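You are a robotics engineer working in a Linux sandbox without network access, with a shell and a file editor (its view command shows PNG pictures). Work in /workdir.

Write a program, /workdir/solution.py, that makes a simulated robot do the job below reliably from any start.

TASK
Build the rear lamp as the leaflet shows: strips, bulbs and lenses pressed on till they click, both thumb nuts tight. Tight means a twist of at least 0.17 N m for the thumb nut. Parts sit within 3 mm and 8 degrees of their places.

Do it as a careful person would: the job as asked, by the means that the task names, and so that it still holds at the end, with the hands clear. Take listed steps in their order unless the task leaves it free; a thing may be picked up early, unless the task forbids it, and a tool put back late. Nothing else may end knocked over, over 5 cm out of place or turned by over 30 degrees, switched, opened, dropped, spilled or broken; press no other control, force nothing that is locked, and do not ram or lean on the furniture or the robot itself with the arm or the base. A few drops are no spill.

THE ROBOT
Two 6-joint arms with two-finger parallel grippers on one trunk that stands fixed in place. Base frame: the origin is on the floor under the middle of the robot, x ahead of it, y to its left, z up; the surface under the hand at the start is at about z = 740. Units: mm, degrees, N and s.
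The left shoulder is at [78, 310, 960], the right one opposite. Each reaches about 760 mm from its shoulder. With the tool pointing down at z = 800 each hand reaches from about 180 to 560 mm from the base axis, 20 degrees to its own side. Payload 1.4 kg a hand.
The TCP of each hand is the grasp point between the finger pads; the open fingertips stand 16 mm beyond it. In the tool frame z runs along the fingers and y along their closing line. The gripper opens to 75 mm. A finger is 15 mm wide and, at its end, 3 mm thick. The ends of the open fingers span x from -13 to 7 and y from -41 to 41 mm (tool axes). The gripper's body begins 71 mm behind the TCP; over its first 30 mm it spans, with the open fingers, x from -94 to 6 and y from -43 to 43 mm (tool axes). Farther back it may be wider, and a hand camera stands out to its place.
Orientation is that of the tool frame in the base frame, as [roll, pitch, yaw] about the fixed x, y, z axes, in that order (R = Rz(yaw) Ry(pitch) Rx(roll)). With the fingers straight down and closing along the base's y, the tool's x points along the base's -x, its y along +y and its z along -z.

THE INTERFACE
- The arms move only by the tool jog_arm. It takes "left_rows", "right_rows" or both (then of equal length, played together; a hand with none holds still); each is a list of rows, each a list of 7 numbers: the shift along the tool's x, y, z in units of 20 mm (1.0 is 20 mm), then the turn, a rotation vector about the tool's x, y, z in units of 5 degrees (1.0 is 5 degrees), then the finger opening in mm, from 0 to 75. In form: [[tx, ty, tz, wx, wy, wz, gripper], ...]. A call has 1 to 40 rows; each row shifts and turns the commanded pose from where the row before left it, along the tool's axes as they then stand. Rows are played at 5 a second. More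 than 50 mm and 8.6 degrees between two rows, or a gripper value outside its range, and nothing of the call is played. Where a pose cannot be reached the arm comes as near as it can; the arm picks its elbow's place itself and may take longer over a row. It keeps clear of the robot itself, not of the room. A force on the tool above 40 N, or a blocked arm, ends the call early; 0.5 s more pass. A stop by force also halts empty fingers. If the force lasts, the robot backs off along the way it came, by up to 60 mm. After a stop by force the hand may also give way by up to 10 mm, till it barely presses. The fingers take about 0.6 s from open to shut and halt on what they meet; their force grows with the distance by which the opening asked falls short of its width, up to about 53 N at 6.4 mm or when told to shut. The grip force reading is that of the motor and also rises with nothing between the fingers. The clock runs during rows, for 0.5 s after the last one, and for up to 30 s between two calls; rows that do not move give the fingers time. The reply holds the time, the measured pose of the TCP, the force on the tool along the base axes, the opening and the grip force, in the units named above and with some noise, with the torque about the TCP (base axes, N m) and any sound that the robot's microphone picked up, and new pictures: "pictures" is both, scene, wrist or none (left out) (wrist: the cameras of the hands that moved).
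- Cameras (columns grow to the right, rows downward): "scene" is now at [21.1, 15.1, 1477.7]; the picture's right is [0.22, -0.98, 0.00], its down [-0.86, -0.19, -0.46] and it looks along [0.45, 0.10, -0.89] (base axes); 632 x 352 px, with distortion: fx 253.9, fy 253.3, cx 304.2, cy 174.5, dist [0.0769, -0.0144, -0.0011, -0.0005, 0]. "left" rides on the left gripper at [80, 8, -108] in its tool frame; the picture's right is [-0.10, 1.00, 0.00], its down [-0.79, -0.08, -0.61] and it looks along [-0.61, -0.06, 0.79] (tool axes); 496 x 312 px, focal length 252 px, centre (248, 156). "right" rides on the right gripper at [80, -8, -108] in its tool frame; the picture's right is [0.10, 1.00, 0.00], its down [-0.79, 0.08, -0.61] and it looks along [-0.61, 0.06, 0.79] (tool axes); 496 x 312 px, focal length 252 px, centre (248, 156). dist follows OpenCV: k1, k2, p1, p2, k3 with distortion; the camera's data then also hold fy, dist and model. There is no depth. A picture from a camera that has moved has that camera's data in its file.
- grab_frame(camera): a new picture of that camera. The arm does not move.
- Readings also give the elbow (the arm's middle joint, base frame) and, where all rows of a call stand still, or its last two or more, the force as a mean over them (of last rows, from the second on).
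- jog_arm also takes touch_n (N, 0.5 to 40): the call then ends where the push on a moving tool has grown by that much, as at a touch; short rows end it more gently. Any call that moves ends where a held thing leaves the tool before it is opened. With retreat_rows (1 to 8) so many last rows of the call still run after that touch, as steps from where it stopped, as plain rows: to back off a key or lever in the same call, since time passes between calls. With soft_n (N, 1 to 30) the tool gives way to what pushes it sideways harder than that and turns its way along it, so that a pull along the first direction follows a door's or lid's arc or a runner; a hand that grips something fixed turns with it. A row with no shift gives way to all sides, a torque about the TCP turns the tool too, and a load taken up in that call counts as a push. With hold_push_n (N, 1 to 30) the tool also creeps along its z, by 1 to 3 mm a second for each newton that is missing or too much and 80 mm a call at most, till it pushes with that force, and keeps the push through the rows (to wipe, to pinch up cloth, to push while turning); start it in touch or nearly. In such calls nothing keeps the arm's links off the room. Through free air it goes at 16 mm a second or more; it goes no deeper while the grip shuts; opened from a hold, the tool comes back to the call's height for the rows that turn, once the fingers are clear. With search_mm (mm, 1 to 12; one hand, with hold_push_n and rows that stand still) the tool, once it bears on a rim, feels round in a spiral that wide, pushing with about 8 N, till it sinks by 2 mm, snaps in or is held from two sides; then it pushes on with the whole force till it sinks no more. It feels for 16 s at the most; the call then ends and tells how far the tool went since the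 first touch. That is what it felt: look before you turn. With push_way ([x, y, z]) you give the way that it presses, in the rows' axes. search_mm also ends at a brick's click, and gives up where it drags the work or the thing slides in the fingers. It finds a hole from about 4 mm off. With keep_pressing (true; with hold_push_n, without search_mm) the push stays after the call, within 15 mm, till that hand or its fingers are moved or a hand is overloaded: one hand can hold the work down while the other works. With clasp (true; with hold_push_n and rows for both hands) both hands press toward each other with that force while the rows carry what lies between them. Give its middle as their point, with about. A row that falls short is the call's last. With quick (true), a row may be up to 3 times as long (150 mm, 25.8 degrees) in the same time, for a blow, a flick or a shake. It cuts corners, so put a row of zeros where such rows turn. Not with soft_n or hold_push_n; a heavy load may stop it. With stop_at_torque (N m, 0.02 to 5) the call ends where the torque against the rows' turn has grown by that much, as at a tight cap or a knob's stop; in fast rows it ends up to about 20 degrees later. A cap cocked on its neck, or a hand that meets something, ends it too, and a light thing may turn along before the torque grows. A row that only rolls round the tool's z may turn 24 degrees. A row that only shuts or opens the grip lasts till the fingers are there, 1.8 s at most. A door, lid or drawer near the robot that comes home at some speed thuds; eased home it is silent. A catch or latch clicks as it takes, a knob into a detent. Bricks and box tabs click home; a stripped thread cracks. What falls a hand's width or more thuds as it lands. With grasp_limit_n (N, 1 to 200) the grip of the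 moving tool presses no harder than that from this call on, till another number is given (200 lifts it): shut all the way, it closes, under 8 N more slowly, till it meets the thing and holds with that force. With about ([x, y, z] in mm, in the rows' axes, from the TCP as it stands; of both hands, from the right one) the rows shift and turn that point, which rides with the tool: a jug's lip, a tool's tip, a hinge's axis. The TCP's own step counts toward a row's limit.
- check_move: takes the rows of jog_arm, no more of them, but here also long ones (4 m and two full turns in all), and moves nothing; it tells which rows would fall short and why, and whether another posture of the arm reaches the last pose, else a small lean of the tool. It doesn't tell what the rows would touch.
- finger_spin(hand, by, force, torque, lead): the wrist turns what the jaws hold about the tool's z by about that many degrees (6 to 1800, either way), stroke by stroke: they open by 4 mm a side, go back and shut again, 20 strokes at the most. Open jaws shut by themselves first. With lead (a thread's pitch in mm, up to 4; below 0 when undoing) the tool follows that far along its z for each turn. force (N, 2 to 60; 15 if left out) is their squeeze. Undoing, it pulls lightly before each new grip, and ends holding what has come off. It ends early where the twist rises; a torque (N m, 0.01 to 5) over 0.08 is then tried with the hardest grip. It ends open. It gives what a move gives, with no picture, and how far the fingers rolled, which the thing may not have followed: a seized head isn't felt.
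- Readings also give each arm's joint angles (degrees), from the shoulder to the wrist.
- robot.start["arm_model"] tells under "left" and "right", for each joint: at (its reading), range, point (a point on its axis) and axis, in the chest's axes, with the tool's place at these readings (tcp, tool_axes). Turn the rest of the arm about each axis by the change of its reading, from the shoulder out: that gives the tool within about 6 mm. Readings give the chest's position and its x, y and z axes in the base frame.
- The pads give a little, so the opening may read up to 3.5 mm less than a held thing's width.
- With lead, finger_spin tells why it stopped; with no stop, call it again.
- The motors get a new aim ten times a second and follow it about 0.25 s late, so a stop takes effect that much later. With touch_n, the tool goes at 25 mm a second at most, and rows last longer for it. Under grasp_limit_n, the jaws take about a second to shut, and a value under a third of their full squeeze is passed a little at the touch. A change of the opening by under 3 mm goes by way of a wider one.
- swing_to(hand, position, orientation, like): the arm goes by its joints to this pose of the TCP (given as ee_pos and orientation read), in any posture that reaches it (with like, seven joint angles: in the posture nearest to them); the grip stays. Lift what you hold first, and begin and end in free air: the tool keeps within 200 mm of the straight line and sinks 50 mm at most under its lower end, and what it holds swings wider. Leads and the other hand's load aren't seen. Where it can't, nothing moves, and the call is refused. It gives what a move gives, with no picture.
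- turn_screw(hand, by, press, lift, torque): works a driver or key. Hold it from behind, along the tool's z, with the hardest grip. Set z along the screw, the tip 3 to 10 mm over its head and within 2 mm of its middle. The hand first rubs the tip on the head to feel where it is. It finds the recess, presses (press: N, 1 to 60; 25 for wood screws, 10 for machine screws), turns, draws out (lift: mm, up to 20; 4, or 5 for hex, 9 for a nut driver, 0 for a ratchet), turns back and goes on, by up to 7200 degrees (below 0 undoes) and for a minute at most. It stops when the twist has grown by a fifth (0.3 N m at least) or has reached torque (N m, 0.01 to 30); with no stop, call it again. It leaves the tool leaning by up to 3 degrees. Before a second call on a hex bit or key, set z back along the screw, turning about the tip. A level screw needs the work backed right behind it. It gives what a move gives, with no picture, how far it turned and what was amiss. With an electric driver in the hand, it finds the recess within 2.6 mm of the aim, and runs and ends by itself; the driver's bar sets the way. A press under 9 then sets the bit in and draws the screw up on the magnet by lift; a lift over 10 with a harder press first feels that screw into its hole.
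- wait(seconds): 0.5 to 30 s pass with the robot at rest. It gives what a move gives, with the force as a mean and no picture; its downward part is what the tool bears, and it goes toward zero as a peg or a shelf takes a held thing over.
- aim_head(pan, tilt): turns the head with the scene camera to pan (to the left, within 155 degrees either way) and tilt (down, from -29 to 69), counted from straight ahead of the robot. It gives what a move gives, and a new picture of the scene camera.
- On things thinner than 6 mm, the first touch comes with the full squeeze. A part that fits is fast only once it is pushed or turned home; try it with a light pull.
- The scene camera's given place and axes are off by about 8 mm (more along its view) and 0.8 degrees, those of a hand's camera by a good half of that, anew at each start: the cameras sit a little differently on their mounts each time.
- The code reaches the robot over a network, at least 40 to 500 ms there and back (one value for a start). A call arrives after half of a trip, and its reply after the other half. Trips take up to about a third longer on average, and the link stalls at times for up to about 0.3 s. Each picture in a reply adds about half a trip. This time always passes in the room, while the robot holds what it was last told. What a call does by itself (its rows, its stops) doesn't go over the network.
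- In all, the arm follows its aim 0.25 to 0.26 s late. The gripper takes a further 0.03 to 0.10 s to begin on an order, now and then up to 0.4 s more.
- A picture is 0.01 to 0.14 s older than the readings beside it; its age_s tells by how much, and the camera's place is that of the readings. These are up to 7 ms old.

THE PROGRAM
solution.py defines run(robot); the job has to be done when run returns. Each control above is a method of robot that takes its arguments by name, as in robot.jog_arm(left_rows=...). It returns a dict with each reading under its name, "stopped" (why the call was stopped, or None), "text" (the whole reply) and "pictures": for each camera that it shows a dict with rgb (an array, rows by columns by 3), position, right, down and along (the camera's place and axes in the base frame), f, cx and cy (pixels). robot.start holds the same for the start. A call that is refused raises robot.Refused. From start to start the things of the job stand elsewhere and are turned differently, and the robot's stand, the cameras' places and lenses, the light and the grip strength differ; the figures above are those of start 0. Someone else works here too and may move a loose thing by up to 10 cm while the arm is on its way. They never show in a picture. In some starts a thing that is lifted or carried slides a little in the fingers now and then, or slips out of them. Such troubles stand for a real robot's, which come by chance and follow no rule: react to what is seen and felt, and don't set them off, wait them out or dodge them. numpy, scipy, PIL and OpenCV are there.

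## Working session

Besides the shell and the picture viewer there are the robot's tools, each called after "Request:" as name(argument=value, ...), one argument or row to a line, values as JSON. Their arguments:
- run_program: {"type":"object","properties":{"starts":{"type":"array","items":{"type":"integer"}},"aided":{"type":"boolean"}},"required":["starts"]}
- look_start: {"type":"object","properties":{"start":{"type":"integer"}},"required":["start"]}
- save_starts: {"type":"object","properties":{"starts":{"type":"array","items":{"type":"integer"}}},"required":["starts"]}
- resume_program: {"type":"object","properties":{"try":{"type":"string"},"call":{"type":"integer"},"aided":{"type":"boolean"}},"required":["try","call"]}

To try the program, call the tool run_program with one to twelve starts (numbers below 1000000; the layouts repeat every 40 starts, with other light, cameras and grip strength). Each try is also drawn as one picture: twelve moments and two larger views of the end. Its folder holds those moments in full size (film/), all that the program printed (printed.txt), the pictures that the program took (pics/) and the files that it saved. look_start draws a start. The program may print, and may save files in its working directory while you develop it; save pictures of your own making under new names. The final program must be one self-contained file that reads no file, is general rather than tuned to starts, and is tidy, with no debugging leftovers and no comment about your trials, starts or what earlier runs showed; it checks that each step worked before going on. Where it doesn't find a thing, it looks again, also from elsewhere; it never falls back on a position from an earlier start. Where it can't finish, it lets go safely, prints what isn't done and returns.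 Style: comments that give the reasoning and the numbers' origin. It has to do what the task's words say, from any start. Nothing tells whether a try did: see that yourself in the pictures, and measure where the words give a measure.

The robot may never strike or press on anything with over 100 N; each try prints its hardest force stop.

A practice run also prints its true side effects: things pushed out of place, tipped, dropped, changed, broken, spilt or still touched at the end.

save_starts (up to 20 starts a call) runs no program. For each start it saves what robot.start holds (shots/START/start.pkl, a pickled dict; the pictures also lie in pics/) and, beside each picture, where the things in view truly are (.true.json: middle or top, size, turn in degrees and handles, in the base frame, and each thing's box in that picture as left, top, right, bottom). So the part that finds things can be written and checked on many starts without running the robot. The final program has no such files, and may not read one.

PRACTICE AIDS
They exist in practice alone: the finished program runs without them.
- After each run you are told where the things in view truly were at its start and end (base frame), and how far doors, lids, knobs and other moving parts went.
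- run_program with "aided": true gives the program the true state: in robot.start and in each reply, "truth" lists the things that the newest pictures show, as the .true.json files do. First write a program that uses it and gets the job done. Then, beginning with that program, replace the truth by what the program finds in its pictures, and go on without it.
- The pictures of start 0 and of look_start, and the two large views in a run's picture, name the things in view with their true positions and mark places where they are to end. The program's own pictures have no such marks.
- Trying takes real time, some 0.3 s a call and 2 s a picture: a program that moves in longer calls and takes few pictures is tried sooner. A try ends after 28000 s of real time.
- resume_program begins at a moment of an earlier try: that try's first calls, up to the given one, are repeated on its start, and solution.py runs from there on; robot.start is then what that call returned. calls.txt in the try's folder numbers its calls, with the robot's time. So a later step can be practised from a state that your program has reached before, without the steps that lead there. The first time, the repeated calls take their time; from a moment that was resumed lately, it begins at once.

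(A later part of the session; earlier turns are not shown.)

```bash
cd /workdir; cat src/10_geometry.py src/20_shapes.py src/25_parts.py
```

```text
# ---------------------------------------------------------------- geometry

UP = np.array([0., 0., 1.])
DOWN = np.diag([-1., 1., -1.])      # tool axes with the fingers straight down
norm = np.linalg.norm


def rot(vector):
    return cv2.Rodrigues(np.radians(np.asarray(vector, float)))[0]


def pose(point=(0, 0, 0), turn=(0, 0, 0)):
    T = np.eye(4)
    T[:3, :3] = turn if np.ndim(turn) == 2 else rot(turn)
    T[:3, 3] = point
    return T


def inv(T):
    return pose(-T[:3, 3] @ T[:3, :3], T[:3, :3].T)


def put(T, points):
    return np.asarray(points, float) @ T[:3, :3].T + T[:3, 3]


def step(x):
    return pose(x[:3], x[3:6])


def gap(A, B):
    """The step (shift, rotation vector) that leads from pose A to pose B, in A's axes."""
    D = inv(A) @ B
    w = np.array([D[2, 1] - D[1, 2], D[0, 2] - D[2, 0], D[1, 0] - D[0, 1]]) / 2
    angle = np.degrees(np.arctan2(norm(w), (np.trace(D) - 2) / 2))
    return np.concatenate([D[:3, 3], w * angle / max(norm(w), 1e-12)])


def spin(yaw):
    return pose(turn=(0, 0, yaw))


def shifted(T, by):
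    return pose(by) @ T


def raised(T, by):
    return shifted(T, (0, 0, by))


def heading(vector):
    return np.degrees(np.arctan2(vector[1], vector[0]))


def along(yaw):
    return np.array([np.cos(np.radians(yaw)), np.sin(np.radians(yaw)), 0.])


def wrap(angle, period=360):
    return (angle + period / 2) % period - period / 2


def ramp(x, low, high):
    return np.clip((x - low) / (high - low), 0, 1)


def lean(T):
    """Angle between a pose's z axis and the vertical."""
    return np.degrees(np.arccos(np.clip(T[2, 2], -1, 1)))


def apart(A, B):
    return norm(A[:2, 3] - B[:2, 3])


def tool_pose(point, yaw=0, tilt=0):
    """Fingers down, closing line level; tilt swings the fingertips forward, towards yaw."""
    return pose(point, rot((0, 0, yaw)) @ rot((0, -tilt, 0)) @ DOWN)


def facing(T):
    """The yaw of a tool pose, as tool_pose takes it."""
    return heading(T[:3, 1]) - 90


def slant(T):
    """The tilt of a tool pose, as tool_pose takes it."""
    return np.degrees(np.arctan2(-T[2, 0], -T[2, 2]))


def slopes(function, size, h=0.01):
    """Jacobian of a function of a vector, at zero."""
    f0 = function(np.zeros(size))
    return np.stack([(function(h * e) - f0) / h for e in np.eye(size)], -1)


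def spread(*sigmas):
    """The covariance of errors that have nothing to do with each other."""
    return np.diag(np.square(sigmas))


def seen_from(T, frame, sigmas):
    """The covariance of a pose T that errs by these amounts along and about the axes of frame."""
    A = slopes(lambda d: gap(T, frame @ step(d) @ inv(frame) @ T), 6)
    return A @ spread(*sigmas) @ A.T


# ---------------------------------------------------------------- kinematics
# Axes, link lengths and ranges are those of robot.start["arm_model"]. sign is +1 for the
# left arm and -1 for the right. The joints: turret, shoulder, elbow, wrist pitch, yaw, roll.

JOINT_LOW = np.array([-148., -88., 2., -88., 2., -118.])
JOINT_HIGH = np.array([173., 118., 175., 88., 178., 118.])
UPPER_ARM, FOREARM, FOREARM_BEND = 264., np.hypot(245, 60), np.degrees(np.arctan2(60, 245))
WRIST_LINK = 74.
WRIST_IN_TOOL = np.array([-44., 0., -166.3])


def shoulder(sign):
    return np.array([60., 300. * sign, 960.])


def chain(sign, q):
    """Poses of shoulder, elbow, wrist pitch joint, wrist centre and tool."""
    frames = [pose(shoulder(sign), (0, 0, -sign * q[0])) @ pose((20, 0, 0), (0, q[1], 0))]
    for link in (pose((0, 0, UPPER_ARM), (0, q[2] - 90, 0)),
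                 pose((245, 0, 60), (0, q[3] - 90, 0)),
                 pose((0, 0, -WRIST_LINK), rot((sign * (q[4] - 90), 0, 0)) @ rot((0, 0, sign * q[5]))),
                 pose(WRIST_IN_TOOL, DOWN)):
        frames.append(frames[-1] @ link)
    return frames


def forward(sign, q):
    return chain(sign, q)[-1]


def joints(sign, T):
    """Joint angles for a tool pose; beyond reach the elbow comes out past its range."""
    wrist = put(T, WRIST_IN_TOOL) - shoulder(sign)
    turret = heading(wrist)
    Q = rot((0, 0, -turret)) @ T[:3, :3] @ DOWN
    pitch = np.arctan2(Q[0, 2], Q[2, 2])
    r = norm(wrist[:2]) + WRIST_LINK * np.sin(pitch) - 20
    z = wrist[2] + WRIST_LINK * np.cos(pitch)
    d = np.hypot(r, z)
    at_shoulder, at_elbow = np.degrees(np.arccos(np.clip(
        [(UPPER_ARM ** 2 + d * d - FOREARM ** 2) / (2 * UPPER_ARM * d),
         (UPPER_ARM ** 2 + FOREARM ** 2 - d * d) / (2 * UPPER_ARM * FOREARM)], -1, 1)))
    upper = 90 - heading((r, z)) - at_shoulder
    elbow = 180 + FOREARM_BEND - at_elbow
    return np.array([-sign * turret, upper, elbow, wrap(np.degrees(pitch) - upper - elbow + 180),
                     90 - sign * np.degrees(np.arcsin(np.clip(Q[1, 2], -1, 1))),
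                     sign * heading((Q[1, 1], Q[1, 0]))])


def joint_room(q):
    """Degrees left to the nearest joint limit.

    The elbow also has to stay bent by 10, and by 25 with the hand bent far down, as the arm swings otherwise.
    """
    return min((q - JOINT_LOW).min(), (JOINT_HIGH - q).min(), q[2] - FOREARM_BEND - 10 - 15 * ramp(q[3], 35, 60))

# ---------------------------------------------------------------- shapes
# All sizes were measured in pictures of the hand cameras. A part's origin is the middle
# of its underside.

# Which way the colour changes from outside an edge to inside it (red, green, blue).
ANY, REDDER = (0, 0, 0), (.77, -.45, -.45)
LIGHTER, DARKER = (.58, .58, .58), (-.58, -.58, -.58)


def circle(r, z, count=16, at=(0, 0), start=0., stop=360.):
    a = np.radians(start + (np.arange(count) + .5) * (stop - start) / count)
    return np.c_[at[0] + r * np.cos(a), at[1] + r * np.sin(a), np.full(count, float(z))]


def grid(xs, ys, zs):
    return np.array(np.meshgrid(xs, ys, zs), float).reshape(3, -1).T


def solid(bottom, top, half=(0, 0), radius=0., at=(0, 0), bore=-1e3):
    """An upright block with rounded corners: a box, a cylinder or, with a bore, a ring."""
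    return [*at, (bottom + top) / 2, *half, (top - bottom) / 2, radius, bore]


class Shape:
    """What a camera sees of a thing.

    An edge is a row of: point, the normals of the two faces that meet there, the change
    of colour across it, whether it also shows while both faces are in view (then the
    second one counts as inside), and how far it can be trusted.
    """

    def __init__(self):
        self.edges = np.zeros((0, 14))
        self.lumps = []     # convex point sets; they hide what lies behind them
        self.drums = []     # (radius, bottom, top) about the z axis: hide the thing's own edges
        self.mouths = []    # (radius, z) of a hollow's mouth: what lies inside shows only through it
        self.probes = []    # (points, {tint: weight}): colours expected in and around it
        self.solids = []    # what the arms must keep clear of, see solid()

    def add(self, points, first, second, change, crease=False, trust=1.):
        columns = [np.broadcast_to(c, (len(points), 3)) for c in (points, first, second, change)]
        flags = np.broadcast_to((crease, trust), (len(points), 2))
        self.edges = np.vstack([self.edges, np.c_[(*columns, flags)]])

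    def turned(self, profile, change, at=(0, 0), count=32, creases=(), sides=()):
        """A body of revolution; the profile's (radius, z) run with the material on the left."""
        profile = np.array(profile, float)
        d = np.diff(profile, axis=0)
        normals = np.c_[d[:, 1], -d[:, 0]] / norm(d, axis=1)[:, None]
        for i in range(1, len(profile) - 1):
            first, second = (circle(*n, count) for n in normals[i - 1:i + 1])
            self.add(circle(*profile[i], count, at), first, second, change, i in creases)
        for i in sides:     # a round wall shows its outline on one of many lines
            facets = circle(*normals[i], 72)
            lines = max(2, round(norm(d[i]) / 4))
            for share in (np.arange(lines) + .5) / lines:
                self.add(circle(*(profile[i] + share * d[i]), 72, at, 2.5, 362.5),
                         facets, np.roll(facets, -1, 0), change)

    def boxed(self, half, profile, change, at=(0, 0), spacing=4., trim=2.):
        """A rectangular body; the profile's (offset from the rectangle, z) run upwards."""
        profile = np.array(profile, float)
        d = np.diff(profile, axis=0)
        normals = np.c_[d[:, 1], -d[:, 0]] / norm(d, axis=1)[:, None]
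        for side in range(4):
            out, run = along(90 * side), along(90 * side + 90)
            length = half[1 - side % 2] - trim
            row = np.linspace(-length, length, int(2 * length / spacing) + 2)[:, None] * run
            for i in range(1, len(profile) - 1):
                middle = out * (half[side % 2] + profile[i, 0]) + (*at, profile[i, 1])
                first, second = (out * n[0] + UP * n[1] for n in normals[i - 1:i + 1])
                self.add(middle + row, first, second, change)

    def keep(self, test):
        self.edges = self.edges[test(*self.edges[:, :3].T)]

    def visible(self, eye):
        """The edges that make an outline as seen from this point."""
        edges = self.edges
        ray = eye - edges[:, :3]
        first, second = (ray * edges[:, 3:6]).sum(1), (ray * edges[:, 6:9]).sum(1)
        edges = edges[(first * second < 0) | ((edges[:, 12] > 0) & (first > 0) & (second > 0))]
        for radius, bottom, top in self.drums:
            point, ray = edges[:, :3], eye - edges[:, :3]
            enter, leave = (np.maximum(z - point[:, 2], 0) / ray[:, 2] for z in (bottom, top))
            nearest = -(point[:, :2] * ray[:, :2]).sum(1) / (ray[:, :2] ** 2).sum(1)
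            passes = point[:, :2] + np.clip(nearest, enter, leave)[:, None] * ray[:, :2]
            edges = edges[(norm(passes, axis=1) > radius - .3) | (point[:, 2] > top - .1)]
        for radius, z in self.mouths:
            point, ray = edges[:, :3], eye - edges[:, :3]
            passes = point[:, :2] + ray[:, :2] * (z - point[:, 2:]) / ray[:, 2:]
            edges = edges[(norm(passes, axis=1) < radius) | (norm(point[:, :2], axis=1) > radius)]
        return edges


TABLE = 740.            # given with the task; the filter absorbs what it is off by
TABLE_HALF = np.array([650., 350.])
# The leaflet leans back from its foot line, its x axis; it is read from the side of -y.
LEAFLET_HALF = np.array([210., 148.5])
LEAFLET_FACE = pose(turn=(60, 0, 0)) @ pose((0, LEAFLET_HALF[1], 0))
DECK = 24.              # top of the housing above the table
SOCKETS = [(u, 18) for u in (-111, -37, 37, 111)]     # in the housing's frame, TURN to FOG
FRAMES = [(u, -41) for u in (-100, 100)]
STUDS = [(u, 18) for u in (-175, 175)]
RACK = [(u, 0) for u in (-65.5, -21.8, 21.8, 65.5)]     # the bulb rack's slots, 6 mm above the table
LIGHTS = ["orange", "red", "white", "red"]              # the leaflet's colours, TURN to FOG


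def surround(r, bottom, top, margin):
    """Points just outside the outline of an upright cylinder whose x axis faces the camera."""
    return np.vstack([circle(r + margin, top, 8, start=80, stop=280),
                      circle(r + margin, bottom, 8, start=-100, stop=100)])


def drum(r, bottom, top, at=(0, 0)):
    return np.vstack([circle(r, bottom, 16, at), circle(r, top, 16, at)])


def rim(half, z, count=10):
    """Points along a rectangle."""
    return np.vstack([grid(np.linspace(-half[0], half[0], count), (-half[1], half[1]), [z]),
                      grid((-half[0], half[0]), np.linspace(-half[1], half[1], count // 2), [z])])


def bulb_shape(colour):
    shape = Shape()
    shape.turned([(0, 16.9), (8.5, 16.9), (8.5, 30.3), (5.6, 33.5), (0, 33.5)],
                 ANY if colour == "white" else REDDER, count=24, sides=[1, 2])
    shape.lumps = [drum(9, 2, 34)]
    shape.solids = [solid(0, 34, radius=9)]
    tints = {"white": .4, "bright": .6} if colour == "white" else {colour: 1}     # brighter than bezel and rack
    shape.probes = [(np.vstack([circle(5.5, z, 6) for z in (20, 26, 31)]), tints),
                    (surround(9, 12, 33, 4), {name: -weight for name, weight in tints.items()})]
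    return shape


def bladed_shape(colour):
    """A bulb with its grey collar and flat blade, which show well against the dark housing only."""
    shape = bulb_shape(colour)
    shape.turned([(0, 9.6), (8.8, 9.6), (8.8, 16), (8.8, 17)], ANY, sides=[1])
    shape.boxed((7.9, 2.35), [(-1, .35), (0, .35), (0, 9)], LIGHTER, spacing=1.5, trim=.8)
    for x, y in grid((-1, 1), (-1, 1), [0])[:, :2]:
        shape.add(grid([7.9 * x], [2.35 * y], np.arange(1, 9, 1.5)), (x, 0, 0), (0, y, 0), LIGHTER)
    shape.drums = [(8.8, 9.6, 10.6)]
    return shape


ON_SIDE = pose((-25, 0, 8.7), np.array([[0., 0, 1], [0, -1, 0], [1, 0, 0]]))    # a fallen bulb, seen from under its glass


def fallen_shape(colour):
    """A bulb on its side, with its grey collar. The probes are given in the frame that ON_SIDE starts from."""
    shape = bulb_shape(colour)
    shape.turned([(0, 9.6), (8.8, 9.6), (8.8, 16), (8.8, 17)], ANY, count=24, sides=[1])
    tints = shape.probes[0][1]
    around = np.vstack([grid((-8, 0, 7), (-15, 15), [7]), grid([15], (-6, 0, 6), [7])])
    shape.probes = [(grid((-4, 0, 4), (-5, 0, 5), [10]), {name: .7 * weight for name, weight in tints.items()}),
                    (around, {name: -.7 * weight for name, weight in tints.items()}),
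                    (np.vstack([grid([-13], (-5, 0, 5), [10]), grid((-17, -21), [0], [8.7])]), {"grey": .3}),
                    (grid((-14, -22), (-15, 15), [7]), {"grey": -.3})]
    return shape


def lens_shape(colour):
    shape = Shape()
    shape.turned([(0, 0), (28.7, 0), (28.7, 3.2), (26, 3.2), (26, 36.6), (21.7, 40), (0, 40)],
                 ANY if colour == "white" else REDDER, count=48, sides=[3])
    shape.drums = [(25.8, 0, 36.6)]
    shape.lumps = [np.vstack([circle(29, 0), circle(27, 39)])]
    shape.solids = [solid(0, 40, radius=26), solid(0, 3.2, radius=28.7)]
    shape.probes = [(np.vstack([circle(21, 38, 12), circle(10, 38, 4), circle(22, 8, 8)]), {colour: 1}),
                    (surround(27, 0, 39, 6), {colour: -1})]
    return shape


def cup_shape():
    shape = Shape()
    shape.turned([(0, 0), (21.7, 0), (21.7, 13.8), (20.45, 15), (12.4, 4.3)], ANY, count=40)
    shape.edges[:40, 13] = .3       # its side mirrors the table
    shape.add(circle(12.4, 4.3, 32), -circle(1, 0, 32), circle(-.3, .95, 32), ANY, True)
    shape.mouths = [(20, 15)]
    shape.lumps = [drum(21.5, 0, 15)]
    shape.solids = [solid(0, 15, radius=21.5, bore=19), solid(0, 9, radius=21.5, bore=13)]
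    shape.probes = [(np.vstack([circle(19.5, 14, 14), circle(16, 8, 10, start=70, stop=290)]),
                     {"table": -.6, "white": .4}),
                    (surround(21.5, -3, 15, 6), {"table": .6, "white": -.4})]
    return shape


def nut_shape():
    shape = Shape()
    shape.turned([(0, 4.9), (11.2, 4.9), (11.2, 15), (0, 15)], DARKER, count=24, sides=[1])
    shape.add(circle(2.8, 15, 12), -circle(1, 0, 12), UP, LIGHTER, True)
    shape.lumps = [drum(11.5, 0, 15)]
    shape.solids = [solid(0, 15, radius=11.5)]
    shape.probes = [(np.vstack([circle(8, 14, 8), circle(8, 8, 8)]), {"dark": 1}),
                    (surround(11.5, 4, 15, 4), {"dark": -1})]
    return shape


def strip_shape():
    shape = Shape()
    shape.boxed((45, 12), [(0, .8), (0, 13.2), (-1, 13.2)], ANY)
    shape.edges[:, 12] = 1      # its sides mirror what is around, so the top stands out from them
    shape.boxed((45, 12), [(-1, .8), (0, .8), (0, 13.2)], REDDER)
    for x, y in grid((-1, 1), (-1, 1), [0])[:, :2]:
        shape.add(grid([45 * x], [12 * y], (4, 7, 10)), (x, 0, 0), (0, y, 0), REDDER)
    shape.lumps = [grid((-45, 45), (-12, 12), (0, 13))]
    shape.solids = [solid(0, 14, (45, 12))]
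    shape.probes = [(rim((41, 8), 7), {"red": 1}), (rim((55, 22), 7), {"red": -1})]
    return shape


def bezel_shape():
    shape = Shape()
    rings = [(u, 0) for u, _ in SOCKETS]
    for at in rings:
        shape.turned([(0, 0), (32, 0), (32, 8.6), (0, 8.6)], ANY, at, 40)
    shape.keep(lambda x, y, z: abs(y) > 17)
    for radius, count, at in [(27.2, 40, at) for at in rings] + [(3.55, 10, (u, 0)) for u, _ in STUDS]:
        shape.add(circle(radius, 8.6, count, at), -circle(1, 0, count), UP, ANY, True)
    for side in (-1, 1):    # the webs
        row = grid([-170, -162, -154, -146, -76, -72, -2, 2, 72, 76, 146, 154, 162, 170], [14 * side], [0])
        shape.add(row, -UP, (0, side, 0), ANY)
        shape.add(row + 8.6 * UP, (0, side, 0), UP, ANY)
    webs = [((u, 0), (10, 14)) for u in (-74, 0, 74)] + [((u, 0), (25, 14)) for u in (-163, 163)]
    shape.lumps = [grid((u - a, u + a), (-b, b), (0, 9)) for (u, _), (a, b) in webs] + [
        np.vstack([circle(r, z, 3, at, start, start + 65) for r in (27, 32) for z in (0, 9)])
        for at in rings for start in range(0, 360, 45)]
    shape.solids = [solid(0, 9, radius=32, at=at, bore=27) for at in rings] + [
        solid(0, 9, half, at=at) for at, half in webs]
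    full = [circle(29.6, 7, 8, at) for at in rings] + [grid((-165, -150, -74, 0, 74, 150, 165), (-7, 7), [7])]
    clear = [circle(14, 4, 4, at) for at in rings] + [
        grid((-165, -74, 0, 74, 165), (-30, 30), [4]), grid((-200, 200), (-5, 5), [4])]
    shape.probes = [(np.vstack(full), {"grey": 1}), (np.vstack(clear), {"grey": -1})]
    return shape


def housing_shape():
    shape = Shape()
    shape.boxed((194.4, 61), [(-9, DECK - 22), (0, DECK - 22), (0, DECK - 2.3), (-2.3, DECK), (-9, DECK)],
                DARKER, spacing=7, trim=8)
    shape.edges[:, 13] = .1     # the rounded, glossy sides give a poor outline
    for u, v in SOCKETS:
        shape.turned([(0, DECK), (11.8, DECK), (11.8, DECK + 9.6), (0, DECK + 9.6)], LIGHTER, (u, v))
        shape.edges[-64:-32, 13] = .3
        for side in (-1, 1):    # the slot
            shape.add(grid(u + np.linspace(-6, 6, 6), [v + 2.7 * side], [DECK + 8.5]),
                      (0, -side, 0), UP, LIGHTER, True)
    top = DECK + 4.5
    for at in FRAMES:           # only their top edges are sharp
        shape.boxed((48.7, 15.75), [(0, DECK), (0, top), (-1, top)], LIGHTER, at)
        shape.boxed((46.1, 13.15), [(1, top), (0, top), (0, DECK)], LIGHTER, at)
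    shape.lumps = [grid((-195, 195), (-62, 62), (0, DECK))]
    shape.solids = [solid(0, DECK, (195, 62))] + [solid(0, DECK + 10, radius=12, at=at) for at in SOCKETS] + [
        solid(0, top, (49, 16), at=at) for at in FRAMES] + [solid(0, 49, radius=3, at=at) for at in STUDS]
    shape.probes = [(rim((186, 54), DECK - 3, 20), {"dark": .8}),
                    (rim((212, 80), DECK / 2, 20), {"dark": -.8}),
                    (np.vstack([circle(7, DECK + 8, 4, at) for at in SOCKETS]), {"white": .2})]
    return shape


def rack_shape():
    shape = Shape()
    shape.boxed((89.5, 19.5), [(-1, 0), (0, 0), (0, 5.3), (-1, 5.3)], ANY, spacing=6)
    for u, _ in RACK:
        shape.turned([(0, 5.3), (11.2, 5.3), (11.2, 15), (0, 15)], ANY, (u, 0), 16)
        for side in (-1, 1):
            shape.add(grid(u + np.linspace(-6, 6, 4), [2.8 * side], [14.5]), (0, -side, 0), UP, LIGHTER, True)
    shape.solids = [solid(0, 6, (90, 20))] + [solid(0, 16, radius=12, at=at) for at in RACK]
    shape.probes = [(rim((84, 14), 5, 14), {"white": 1}), (rim((101, 31), 2, 14), {"white": -1})]
    return shape


def table_shape():
    shape = Shape()
    shape.boxed(TABLE_HALF, [(-9, -25), (0, -25), (0, 0), (-9, 0)], ANY, spacing=25)
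    shape.keep(lambda x, y, z: z > -1)
    # Walls stand a little beyond the table's back and sides.
    shape.solids = [solid(-50, 0, TABLE_HALF), solid(0, 999, (999, 100), at=(0, TABLE_HALF[1] + 140))] + [
        solid(0, 999, (100, 999), at=(side * (TABLE_HALF[0] + 150), 0)) for side in (-1, 1)]
    shape.probes = [(rim(TABLE_HALF - 22, 0, 24), {"table": 1}), (rim(TABLE_HALF + 22, 0, 24), {"table": -1})]
    return shape


def leaflet_shape():
    shape = Shape()
    shape.boxed(LEAFLET_HALF, [(-9, -1), (0, -1), (0, 0), (-9, 0)], LIGHTER, spacing=10)
    shape.edges = shape.edges[shape.edges[:, 2] == 0]
    shape.edges[:, 12] = 1
    shape.edges[:, :3] = put(LEAFLET_FACE, shape.edges[:, :3])
    for columns in (slice(3, 6), slice(6, 9)):
        shape.edges[:, columns] = shape.edges[:, columns] @ LEAFLET_FACE[:3, :3].T
    shape.lumps = [put(LEAFLET_FACE, rim(LEAFLET_HALF + 8, 0))]
    shape.solids = [solid(0, z + 20, (215, 80 - z * .289), at=(0, 75 + z * .289)) for z in range(0, 260, 20)]
    inside, outside = (put(LEAFLET_FACE, rim(LEAFLET_HALF + d, 0, 16)) for d in (-12, 14))
    shape.probes = [(inside, {"white": 1}), (outside[outside[:, 2] < 150], {"white": -1})]
    return shape


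SHAPES = {("table", None): table_shape(), ("leaflet", None): leaflet_shape(),
          ("cup", None): cup_shape(), ("nut", None): nut_shape(), ("strip", None): strip_shape(),
          ("bezel", None): bezel_shape(), ("housing", None): housing_shape(), ("rack", None): rack_shape(),
          **{(kind, colour): make(colour) for colour in LIGHTS for kind, make in
             (("bulb", bulb_shape), ("bladed", bladed_shape), ("fallen", fallen_shape), ("lens", lens_shape))}}
ROUND = ("bulb", "lens", "cup", "nut")
# The loose things, large ones first: how many there are, and how well colours and outline
# have to fit. The limits lie between what the things score and what anything else does.
EVIDENT = {("bezel", None): (1, .75, .6), ("strip", None): (2, .75, .5),
           ("lens", "red"): (2, .6, .6), ("lens", "orange"): (1, .6, .6), ("lens", "white"): (1, .5, .52),
           ("cup", None): (4, .5, .55), ("rack", None): (1, .4, .57), ("nut", None): (2, .55, .66),
           ("bulb", "red"): (2, .55, .88), ("bulb", "orange"): (1, .55, .88), ("bulb", "white"): (1, .65, .7)}

# A finger's outline as the hand camera sees it, in the tool's frame: x, thickness, z.
FINGER = np.array([(6.7, 24.9, -53.3), (6.7, 7.4, -11.9), (6.5, 2.6, 16), (5.9, .1, 15.8),
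                   (-4.4, .1, 15.9), (-17.3, .1, 1.5), (-47, 2.1, -31)])


def finger_shape(opening, eye):
    shape = Shape()
    for side in (-1, 1):
        corners = (FINGER + (0, opening / 2, 0)) * (1, side, 1)
        for a, b in zip(corners, corners[1:]):
            count = int(np.clip(norm(b - a) / 3, 2, 12))
            out = side * np.cross(b - a, eye - a)
            sight = np.cross(out, b - a)
            out, sight = out / norm(out), sight / norm(sight)
            shape.add(a + (np.arange(count)[:, None] + .5) / count * (b - a), out + sight, out - sight, DARKER)
        base = grid((-60, 7), (side * opening / 2, side * (opening / 2 + 26)), [-72])
        shape.lumps += [corners[1:], np.vstack([corners[[0, 1, 5, 6]], base])]
    shape.lumps.append(grid((-94, 8), (-78, 78), (-63, -80)))
    return shape


# The plate that the arms stand on hangs over the table's front edge.
PLATE = grid((-150, 148), (-405, 405), (880, 894))
PLATE_HIDES = grid((-150, 158), (-415, 415), (876, 896))    # with a margin for the camera's errors


def arm_lumps(sign, q):
    """Convex bodies around an arm's links, for what it hides."""
    frames = chain(sign, q)
    knots = [shoulder(sign) - 50 * UP] + [f[:3, 3] for f in frames[:4]] + [put(frames[4], (-44, 0, -80))]
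    ball = np.vstack([np.eye(3), -np.eye(3), grid((-1, 1), (-1, 1), (-1, 1)) / 1.73]) * 62
    return [np.vstack([a + ball, b + ball]) for a, b in zip(knots, knots[1:])] + [
        put(frames[4], grid((-94, 10), (-65, 65), (-100, 16))),
        put(frames[4], grid((-20, 108), (-25, 25), (-140, -95)))]
```

```bash
cd /workdir; cat src/30_vision.py src/40_filter.py
```

```text
# ---------------------------------------------------------------- pictures

TONE = np.array([.07, -.19])    # the table's colour in an average camera, see find_tints


def blur(image, sigma):
    return cv2.GaussianBlur(image, (0, 0), sigma)


class View:
    """One picture. free marks the pixels that show something else than the gripper."""

    def __init__(self, picture):
        self.rgb = picture["rgb"].astype(np.float32)
        self.focal = np.array([picture["f"], picture.get("fy", picture["f"])])
        self.centre = np.array([picture["cx"], picture["cy"]]) - .5
        self.distortion = picture.get("dist")
        axes = np.linalg.svd(np.c_[picture["right"], picture["down"], picture["along"]])
        self.given = pose(picture["position"], axes[0] @ axes[2])
        self.free = np.ones(self.rgb.shape[:2], np.uint8)
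        smooth = blur(self.rgb, .8)
        self.slope = [cv2.Scharr(smooth, cv2.CV_32F, *d) / 32 for d in ((1, 0), (0, 1))]
        self.tints = {}

    def pixels(self, points):
        u = points[..., :2] / np.maximum(points[..., 2:], 1.)
        if self.distortion is not None:
            k1, k2, p1, p2, k3 = self.distortion
            x, y = u[..., 0], u[..., 1]
            r = np.minimum(x * x + y * y, 3)
            u = np.stack([x * k + 2 * p1 * x * y + p2 * (r + 2 * x * x),
                          y * k + p1 * (r + 2 * y * y) + 2 * p2 * x * y], -1)
        return u * self.focal + self.centre

    @staticmethod
    def sample(image, pixels):
        """The image's values at an array of pixels; zero outside of it."""
        flat = np.clip(pixels.reshape(-1, 2), -9, 9999).astype(np.float32)
        padded = np.resize(flat, (len(flat) // 1024 + 1, 1024, 2))
        values = cv2.remap(image, padded, None, cv2.INTER_LINEAR)
        return values.reshape(-1, *image.shape[2:])[:len(flat)].reshape(pixels.shape[:-1] + image.shape[2:])

    def paint(self, mask, lumps, value, grow):
        """Draws convex point sets, given in the camera's frame."""
        for lump in lumps:
            front, back = lump[lump[:, 2] > 10, None], lump[lump[:, 2] <= 10]
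            if len(front):      # what lies behind the camera is cut off
                cuts = front + (back - front) * (front[..., 2:] - 10) / (front - back)[..., 2:]
                lump = np.vstack([front[:, 0], cuts.reshape(-1, 3)])
                hull = cv2.convexHull(np.round(self.pixels(lump)).astype(np.int32))
                cv2.fillConvexPoly(mask, hull, value)
                cv2.polylines(mask, [hull], True, value, 2 * grow + 1)

    def find_tints(self, bare, tone):
        """Rates each pixel for each colour class, against the bare table around it.

        bare marks where the table may show; tone is the table's (red, blue) over green, as
        logarithms. Ratios of colours don't change in shadows, and the local table colour
        takes out the camera's colour cast. Returns the tone as found in this picture.
        """
        log = np.log(blur(self.rgb, .8) + 6)
        look = np.dstack([log[..., 0] - log[..., 1], log[..., 2] - log[..., 1], log.mean(2)])
        for reach in (.16, .1, .06, .04):
            table = bare & (norm(look[..., :2] - tone, axis=2) < reach) & (look[..., 2] > 3.9 + 3 * (reach - .04))
            if table.sum() > 1500:
                tone = np.median(look[table][:, :2], 0)
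        level = np.median(look[table][:, 2]) if table.sum() > 1500 else 4.8
        sums = np.dstack([look * table[..., None], table]).astype(np.float32)
        sums = cv2.resize(blur(cv2.resize(sums, None, fx=.25, fy=.25, interpolation=cv2.INTER_AREA), 4),
                          table.shape[::-1]) + 1e-3 * np.array([*tone, level, 1], np.float32)
        red, blue, light = np.moveaxis(look - sums[..., :3] / sums[..., 3:], 2, 0)
        coloured = ramp(red, .2, .45)
        yellow = ramp(-blue / np.maximum(red, .1), .35, .65)
        grey = ramp(blue - .3 * red, .025, .085) * (1 - coloured)
        dark = ramp(-light, .45, .8)
        odd = np.maximum(ramp(np.hypot(red, blue), .03, .09), ramp(abs(light), .12, .35))
        self.tints = {"red": coloured * (1 - yellow), "orange": coloured * yellow,
                      "dark": grey * dark, "white": grey * (1 - dark), "grey": grey, "table": 1 - odd,
                      "bright": grey * ramp(light, .02, .16)}
        return tone

    def outline(self, shape, M, free):
        """A shape's edges in view at pose M in the camera's frame: edges, pixels, outward normals."""
        edges = shape.visible(inv(M)[:3, 3])
        points = put(M, edges[:, :3])
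        at = self.pixels(points)
        first, second = edges[:, 3:6], edges[:, 6:9]
        tangent = np.cross(first, second)
        facing = ((inv(M)[:3, 3] - edges[:, :3]) * second).sum(1)[:, None] > 0
        outward = np.where(facing, np.cross(second, tangent), np.cross(tangent, first))
        run, out = (self.pixels(points + .1 * d @ M[:3, :3].T) - at for d in (tangent, outward))
        normals = run[:, ::-1] * (1, -1) / (norm(run, axis=1)[:, None] + 1e-12)
        normals *= np.sign((normals * out).sum(1))[:, None]
        seen = (self.sample(free, at) > 0) & (points[:, 2] > 30)
        return edges[seen], at[seen], normals[seen]

    def contrast(self, pixels, normals, change):
        """The strength of an edge of the expected way and colour at these pixels (edge, trial, 2)."""
        gx, gy = (self.sample(s, pixels) for s in self.slope)
        nx, ny = normals[:, 0, None, None], normals[:, 1, None, None]
        across, askew = gx * nx + gy * ny, gx * ny - gy * nx
        known = change.any(1)[:, None]
        strength = np.where(known, -(across * change[:, None]).sum(2), norm(across, axis=2))
        return strength - .5 * np.where(known, abs((askew * change[:, None]).sum(2)), norm(askew, axis=2))

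    def nearest_edges(self, at, normals, change, reach, least):
        """Looks along each normal for an edge of the picture: its distance, and whether there is one."""
        steps = np.arange(-reach, reach + .01, .5)
        strength = self.contrast(at[:, None] + steps[:, None] * normals[:, None], normals, change)
        before, middle, after = strength[:, :-2], strength[:, 1:-1], strength[:, 2:]
        peak = (middle > before) & (middle >= after) & (middle > least * 1.73)
        best = (peak * np.sqrt(abs(middle)) * np.exp(-.5 * (steps[1:-1] / reach) ** 2)).argmax(1)
        pick = np.arange(len(at)), best
        fine = .25 * (before - after)[pick] / np.minimum((before - 2 * middle + after)[pick], -1e-6)
        return steps[1:-1][best] + fine, peak[pick]

    def sweep(self, shape, M, prior, free):
        """Slides a shape's outline over all places that the prior allows.

        Returns the step to the best one, and by how many pixels the outline may still be off.
        """
        edges, at, normals = (a[::len(a) // 120 + 1] for a in self.outline(shape, M, free))
        if len(edges) < 8:
            return np.zeros(6), 0
        J = slopes(lambda d: self.pixels(put(M @ step(d), edges[:, :3])), 6)
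        G = J.mean(0)
        C = G @ prior @ G.T + .3 * np.eye(2)
        gain = prior @ G.T @ np.linalg.inv(C)
        variances, axes = np.linalg.eigh(C)
        trials = grid(*(np.linspace(-4, 4, 1 + 2 * int(min(4 * v ** .5, 22))) for v in variances), [0])[:, :2]
        trials = trials[norm(trials, axis=1) <= 4]
        steps = (trials * variances ** .5) @ axes.T @ gain.T
        strength = self.contrast(at[:, None] + np.einsum("npk,tk->ntp", J, steps), normals, edges[:, 9:12])
        score = np.average(np.sqrt(np.clip(strength, 0, 16)), 0, edges[:, 13]) - .012 * (trials ** 2).sum(1)
        rest = np.einsum("npk,kl,npl->n", J, prior - gain @ G @ prior, J)
        return steps[score.argmax()], np.sqrt(rest.mean() + max(variances[1] / 200, .3))

    def fit(self, shape, M, prior, free, reaches=(3, 2, 2), worth=20, least=1.2, start=np.zeros(6)):
        """Moves a shape from pose M till its outline lies on the picture's edges.

        prior is the covariance of that step. Neighbouring edge points err alike, so all
        together count for no more than worth points of 0.3 px each, and a seventh unknown
        lets the whole outline swell or shrink, as blur and sharpening make it do.
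        Returns the step, its covariance, the share of the outline found, and its length.
        """
        x = np.r_[start, 0.]
        stiffness = np.diag(np.full(7, 1 / .25 ** 2))
        stiffness[:6, :6] = np.linalg.inv(prior)
        for reach in reaches:
            now = M @ step(x)
            edges, at, normals = self.outline(shape, now, free)
            if len(edges) < 8:
                return np.zeros(6), prior, 0., 0
            distance, found = self.nearest_edges(at, normals, edges[:, 9:12], reach, least)
            J = slopes(lambda d: (self.pixels(put(now @ step(d), edges[:, :3])) * normals).sum(1), 6)
            J = np.c_[J, np.ones(len(J))]
            wanted = distance + J[:, :6] @ x[:6]
            trust = edges[:, 13] * min(1, worth / len(J)) / .3 ** 2
            for _ in range(4):
                miss = wanted - J @ x
                weight = found * trust / (1 + (3.5 * miss / reach) ** 2) ** 2
                H = stiffness + J.T @ (J * weight[:, None])
                x = np.linalg.solve(H, J.T @ (weight * wanted))
        share = np.average(found & (abs(wanted - J @ x) < .8), weights=np.sqrt(trust))
        return x[:6], np.linalg.inv(H)[:6, :6], share, len(J)

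    def match(self, shape, camera, places, yaws, free):
        """How well the colours fit a shape standing at each of many places (1 at best).

        Without yaws the shape is round, and its x axis is turned towards the camera.
        """
        if yaws is None:
            yaws = heading((camera[:3, 3] - places).T)
        c, s = np.cos(np.radians(yaws))[:, None], np.sin(np.radians(yaws))[:, None]
        score, shown = 0., 1.
        for points, weights in shape.probes:
            x, y, z = points.T
            world = np.stack([c * x - s * y, s * x + c * y, z + 0 * c], -1) + places[:, None]
            at = self.pixels(put(inv(camera), world))
            seen = self.sample(free, at) > 0
            value = self.sample(sum(w * self.tints[t] for t, w in weights.items()), at)
            score = score + (value * seen).sum(1) / np.maximum(seen.sum(1), .4 * len(points))
            shown = np.minimum(shown, seen.mean(1))
        return score * (shown > .15)


# ---------------------------------------------------------------- what is where
# The arms' readings are off by degrees, and the cameras sit askew. One Kalman filter holds
# these errors together with the poses of all things, so that every look at a thing also
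# calibrates the arm that looks.

class Filter:
    def __init__(self):
        self.P = np.zeros((0, 0))
        self.owners = []

    def add(self, owner, sigmas):
        """Takes up unknowns; the owner's nudge() gets their corrections."""
        owner.slots = len(self.P) + np.arange(len(sigmas))
        self.owners.append(owner)
        self.P = np.pad(self.P, (0, len(sigmas)))
        self.fade(owner.slots, sigmas)

    def fade(self, slots, sigmas, keep=0.):
        """Forgets what is known about some unknowns, but for the share to keep."""
        keep = np.broadcast_to(keep, len(slots))
        self.P[slots] *= keep[:, None]
        self.P[:, slots] *= keep
        self.P[slots, slots] += np.square(sigmas) * (1 - keep ** 2)

    def loosen(self, slots, covariance):
        self.P[np.ix_(slots, slots)] += covariance

    def turn(self, slots, T):
        """Follows a turn of the frame that the six unknowns of a pose are counted in."""
        R = np.kron(np.eye(2), T[:3, :3])
        self.P[slots] = R.T @ self.P[slots]
        self.P[:, slots] = self.P[:, slots] @ R

    def doubt(self, slots, A):
        return A @ self.P[np.ix_(slots, slots)] @ A.T

    def update(self, slots, A, prior, x, posterior):
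        """A fit has narrowed the quantity A @ unknowns from (0, prior) to (x, posterior)."""
        gain = self.P[:, slots] @ A.T @ np.linalg.inv(prior)
        self.P -= gain @ (prior - posterior) @ gain.T
        self.P = (self.P + self.P.T) / 2
        change = gain @ x
        for owner in self.owners:
            owner.nudge(change[owner.slots])


class Thing:
    """T is its pose in the frame of what it is on: a hand, the housing, or (None) the room."""

    def __init__(self, kind, colour, T):
        self.kind, self.colour, self.T = kind, colour, T
        self.shape = SHAPES[kind, colour]
        self.on = None
        self.origin = T                 # where it was last picked up
        self.round = kind in ROUND      # a bulb counts as round till its blade has been seen
        self.belief = 0.                # grows with each picture that shows it
        self.failures = []              # the arms and grips with which it went wrong, and where it was then
        self.misses = []                # in this grip: where the tool was when it didn't go in

    @property
    def pose(self):
        return self.on.pose @ self.T if self.on else self.T

    @property
    def fallen(self):
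        return not self.on and lean(self.T) > 45

    def nudge(self, change):
        self.T = self.T @ step(change)

    def __str__(self):
        return f"{self.colour} {self.kind}" if self.colour else self.kind


class Head:
    """The scene camera. The task gives its error as about 8 mm and 0.8 degrees."""
    SIGMAS = [6, 6, 10, .6, .6, .6]
    RANGE = 1300

    def __init__(self):
        self.name = "scene"
        self.error = np.zeros(6)
        self.tone = TONE

    def nudge(self, change):
        self.error += change

    def camera(self, view, change=0.):
        return view.given @ step(self.error + change)


class Hand:
    """An arm's errors and its camera."""
    # Offsets of the joints, of the arm's foot and of the tool, and the play of the joints.
    PLAY = [.05, .08, .08, .2, .25, .3]
    SIGMAS = [1.5, 1.5, 1.5, 4, 2.5, 3.5] + [4, 4, 4] + [.8, .8, .8, .3, .3, .3] + PLAY
    ASTRAY = [.3 * sigma for sigma in SIGMAS[:15]] + [6 * sigma for sigma in PLAY]
    RANGE = 450     # at this distance a bulb is 10 pixels wide

    def __init__(self, name):
        self.name = name
        self.sign = 1 if name == "left" else -1
        self.error = np.zeros(len(self.SIGMAS))
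        self.tone = TONE
        # The camera's place and axes as the task gives them.
        self.mount = pose((80, 8 * self.sign, -108),
                          rot((0, 0, 5.7 * self.sign)) @ rot((0, -37.6, 0)) @ rot((0, 0, 90)))
        # The joints are off by degrees, yet in the middle of its work the hand is off by
        # a few mm only: there the foot's offset makes up for them.
        middle = np.array([400, 250 * self.sign, 800])
        q = joints(self.sign, tool_pose(middle))
        self.swing = slopes(lambda d: forward(self.sign, q + d)[:3, 3], 6)

    def nudge(self, change):
        self.error += change

    def true(self, q, change=0.):
        """Where the tool truly is at these joint readings."""
        error = self.error + change
        T = forward(self.sign, q + error[:6] + error[15:]) @ step(error[9:15])
        return shifted(T, error[6:9] - self.swing @ error[:6])

    def aim(self, T):
        """The joint readings at which the tool truly is at T."""
        error = self.error
        T = shifted(T, self.swing @ error[:6] - error[6:9]) @ inv(step(error[9:15]))
        return joints(self.sign, T) - error[:6] - error[15:]

    def slack(self, T):
        """Degrees left to the nearest joint limit at T; both the true joints and their readings must get there."""
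        return min(joint_room(self.aim(T)), joint_room(joints(self.sign, T)))

    def camera(self, view, change=0.):
        return self.true(view.joints, change) @ self.mount

    def find_mount(self, views):
        """Finds the camera's place on the gripper from the fingers' outline at several openings."""
        M = inv(self.mount)
        shapes = [finger_shape(view.opening, self.mount[:3, 3]) for view in views]
        whole = np.pad(np.ones(np.subtract(views[0].free.shape, 4), np.uint8), 2)
        for reaches in ((30, 20, 12, 8), (8, 5, 3), (3, 2, 2)):
            prior, shares = spread(4.5, 4.5, 4.5, .4, .4, .4), []
            M[:3, :3] = self.mount[:3, :3].T if reaches[0] > 3 else M[:3, :3]
            for view, shape in zip(views, shapes):
                x, after, share, _ = view.fit(shape, M, prior, whole, reaches, 30, 6)
                M, prior = M @ step(x), after if reaches[0] < 30 else prior
                shares.append(share)
        return inv(M), min(shares)
```

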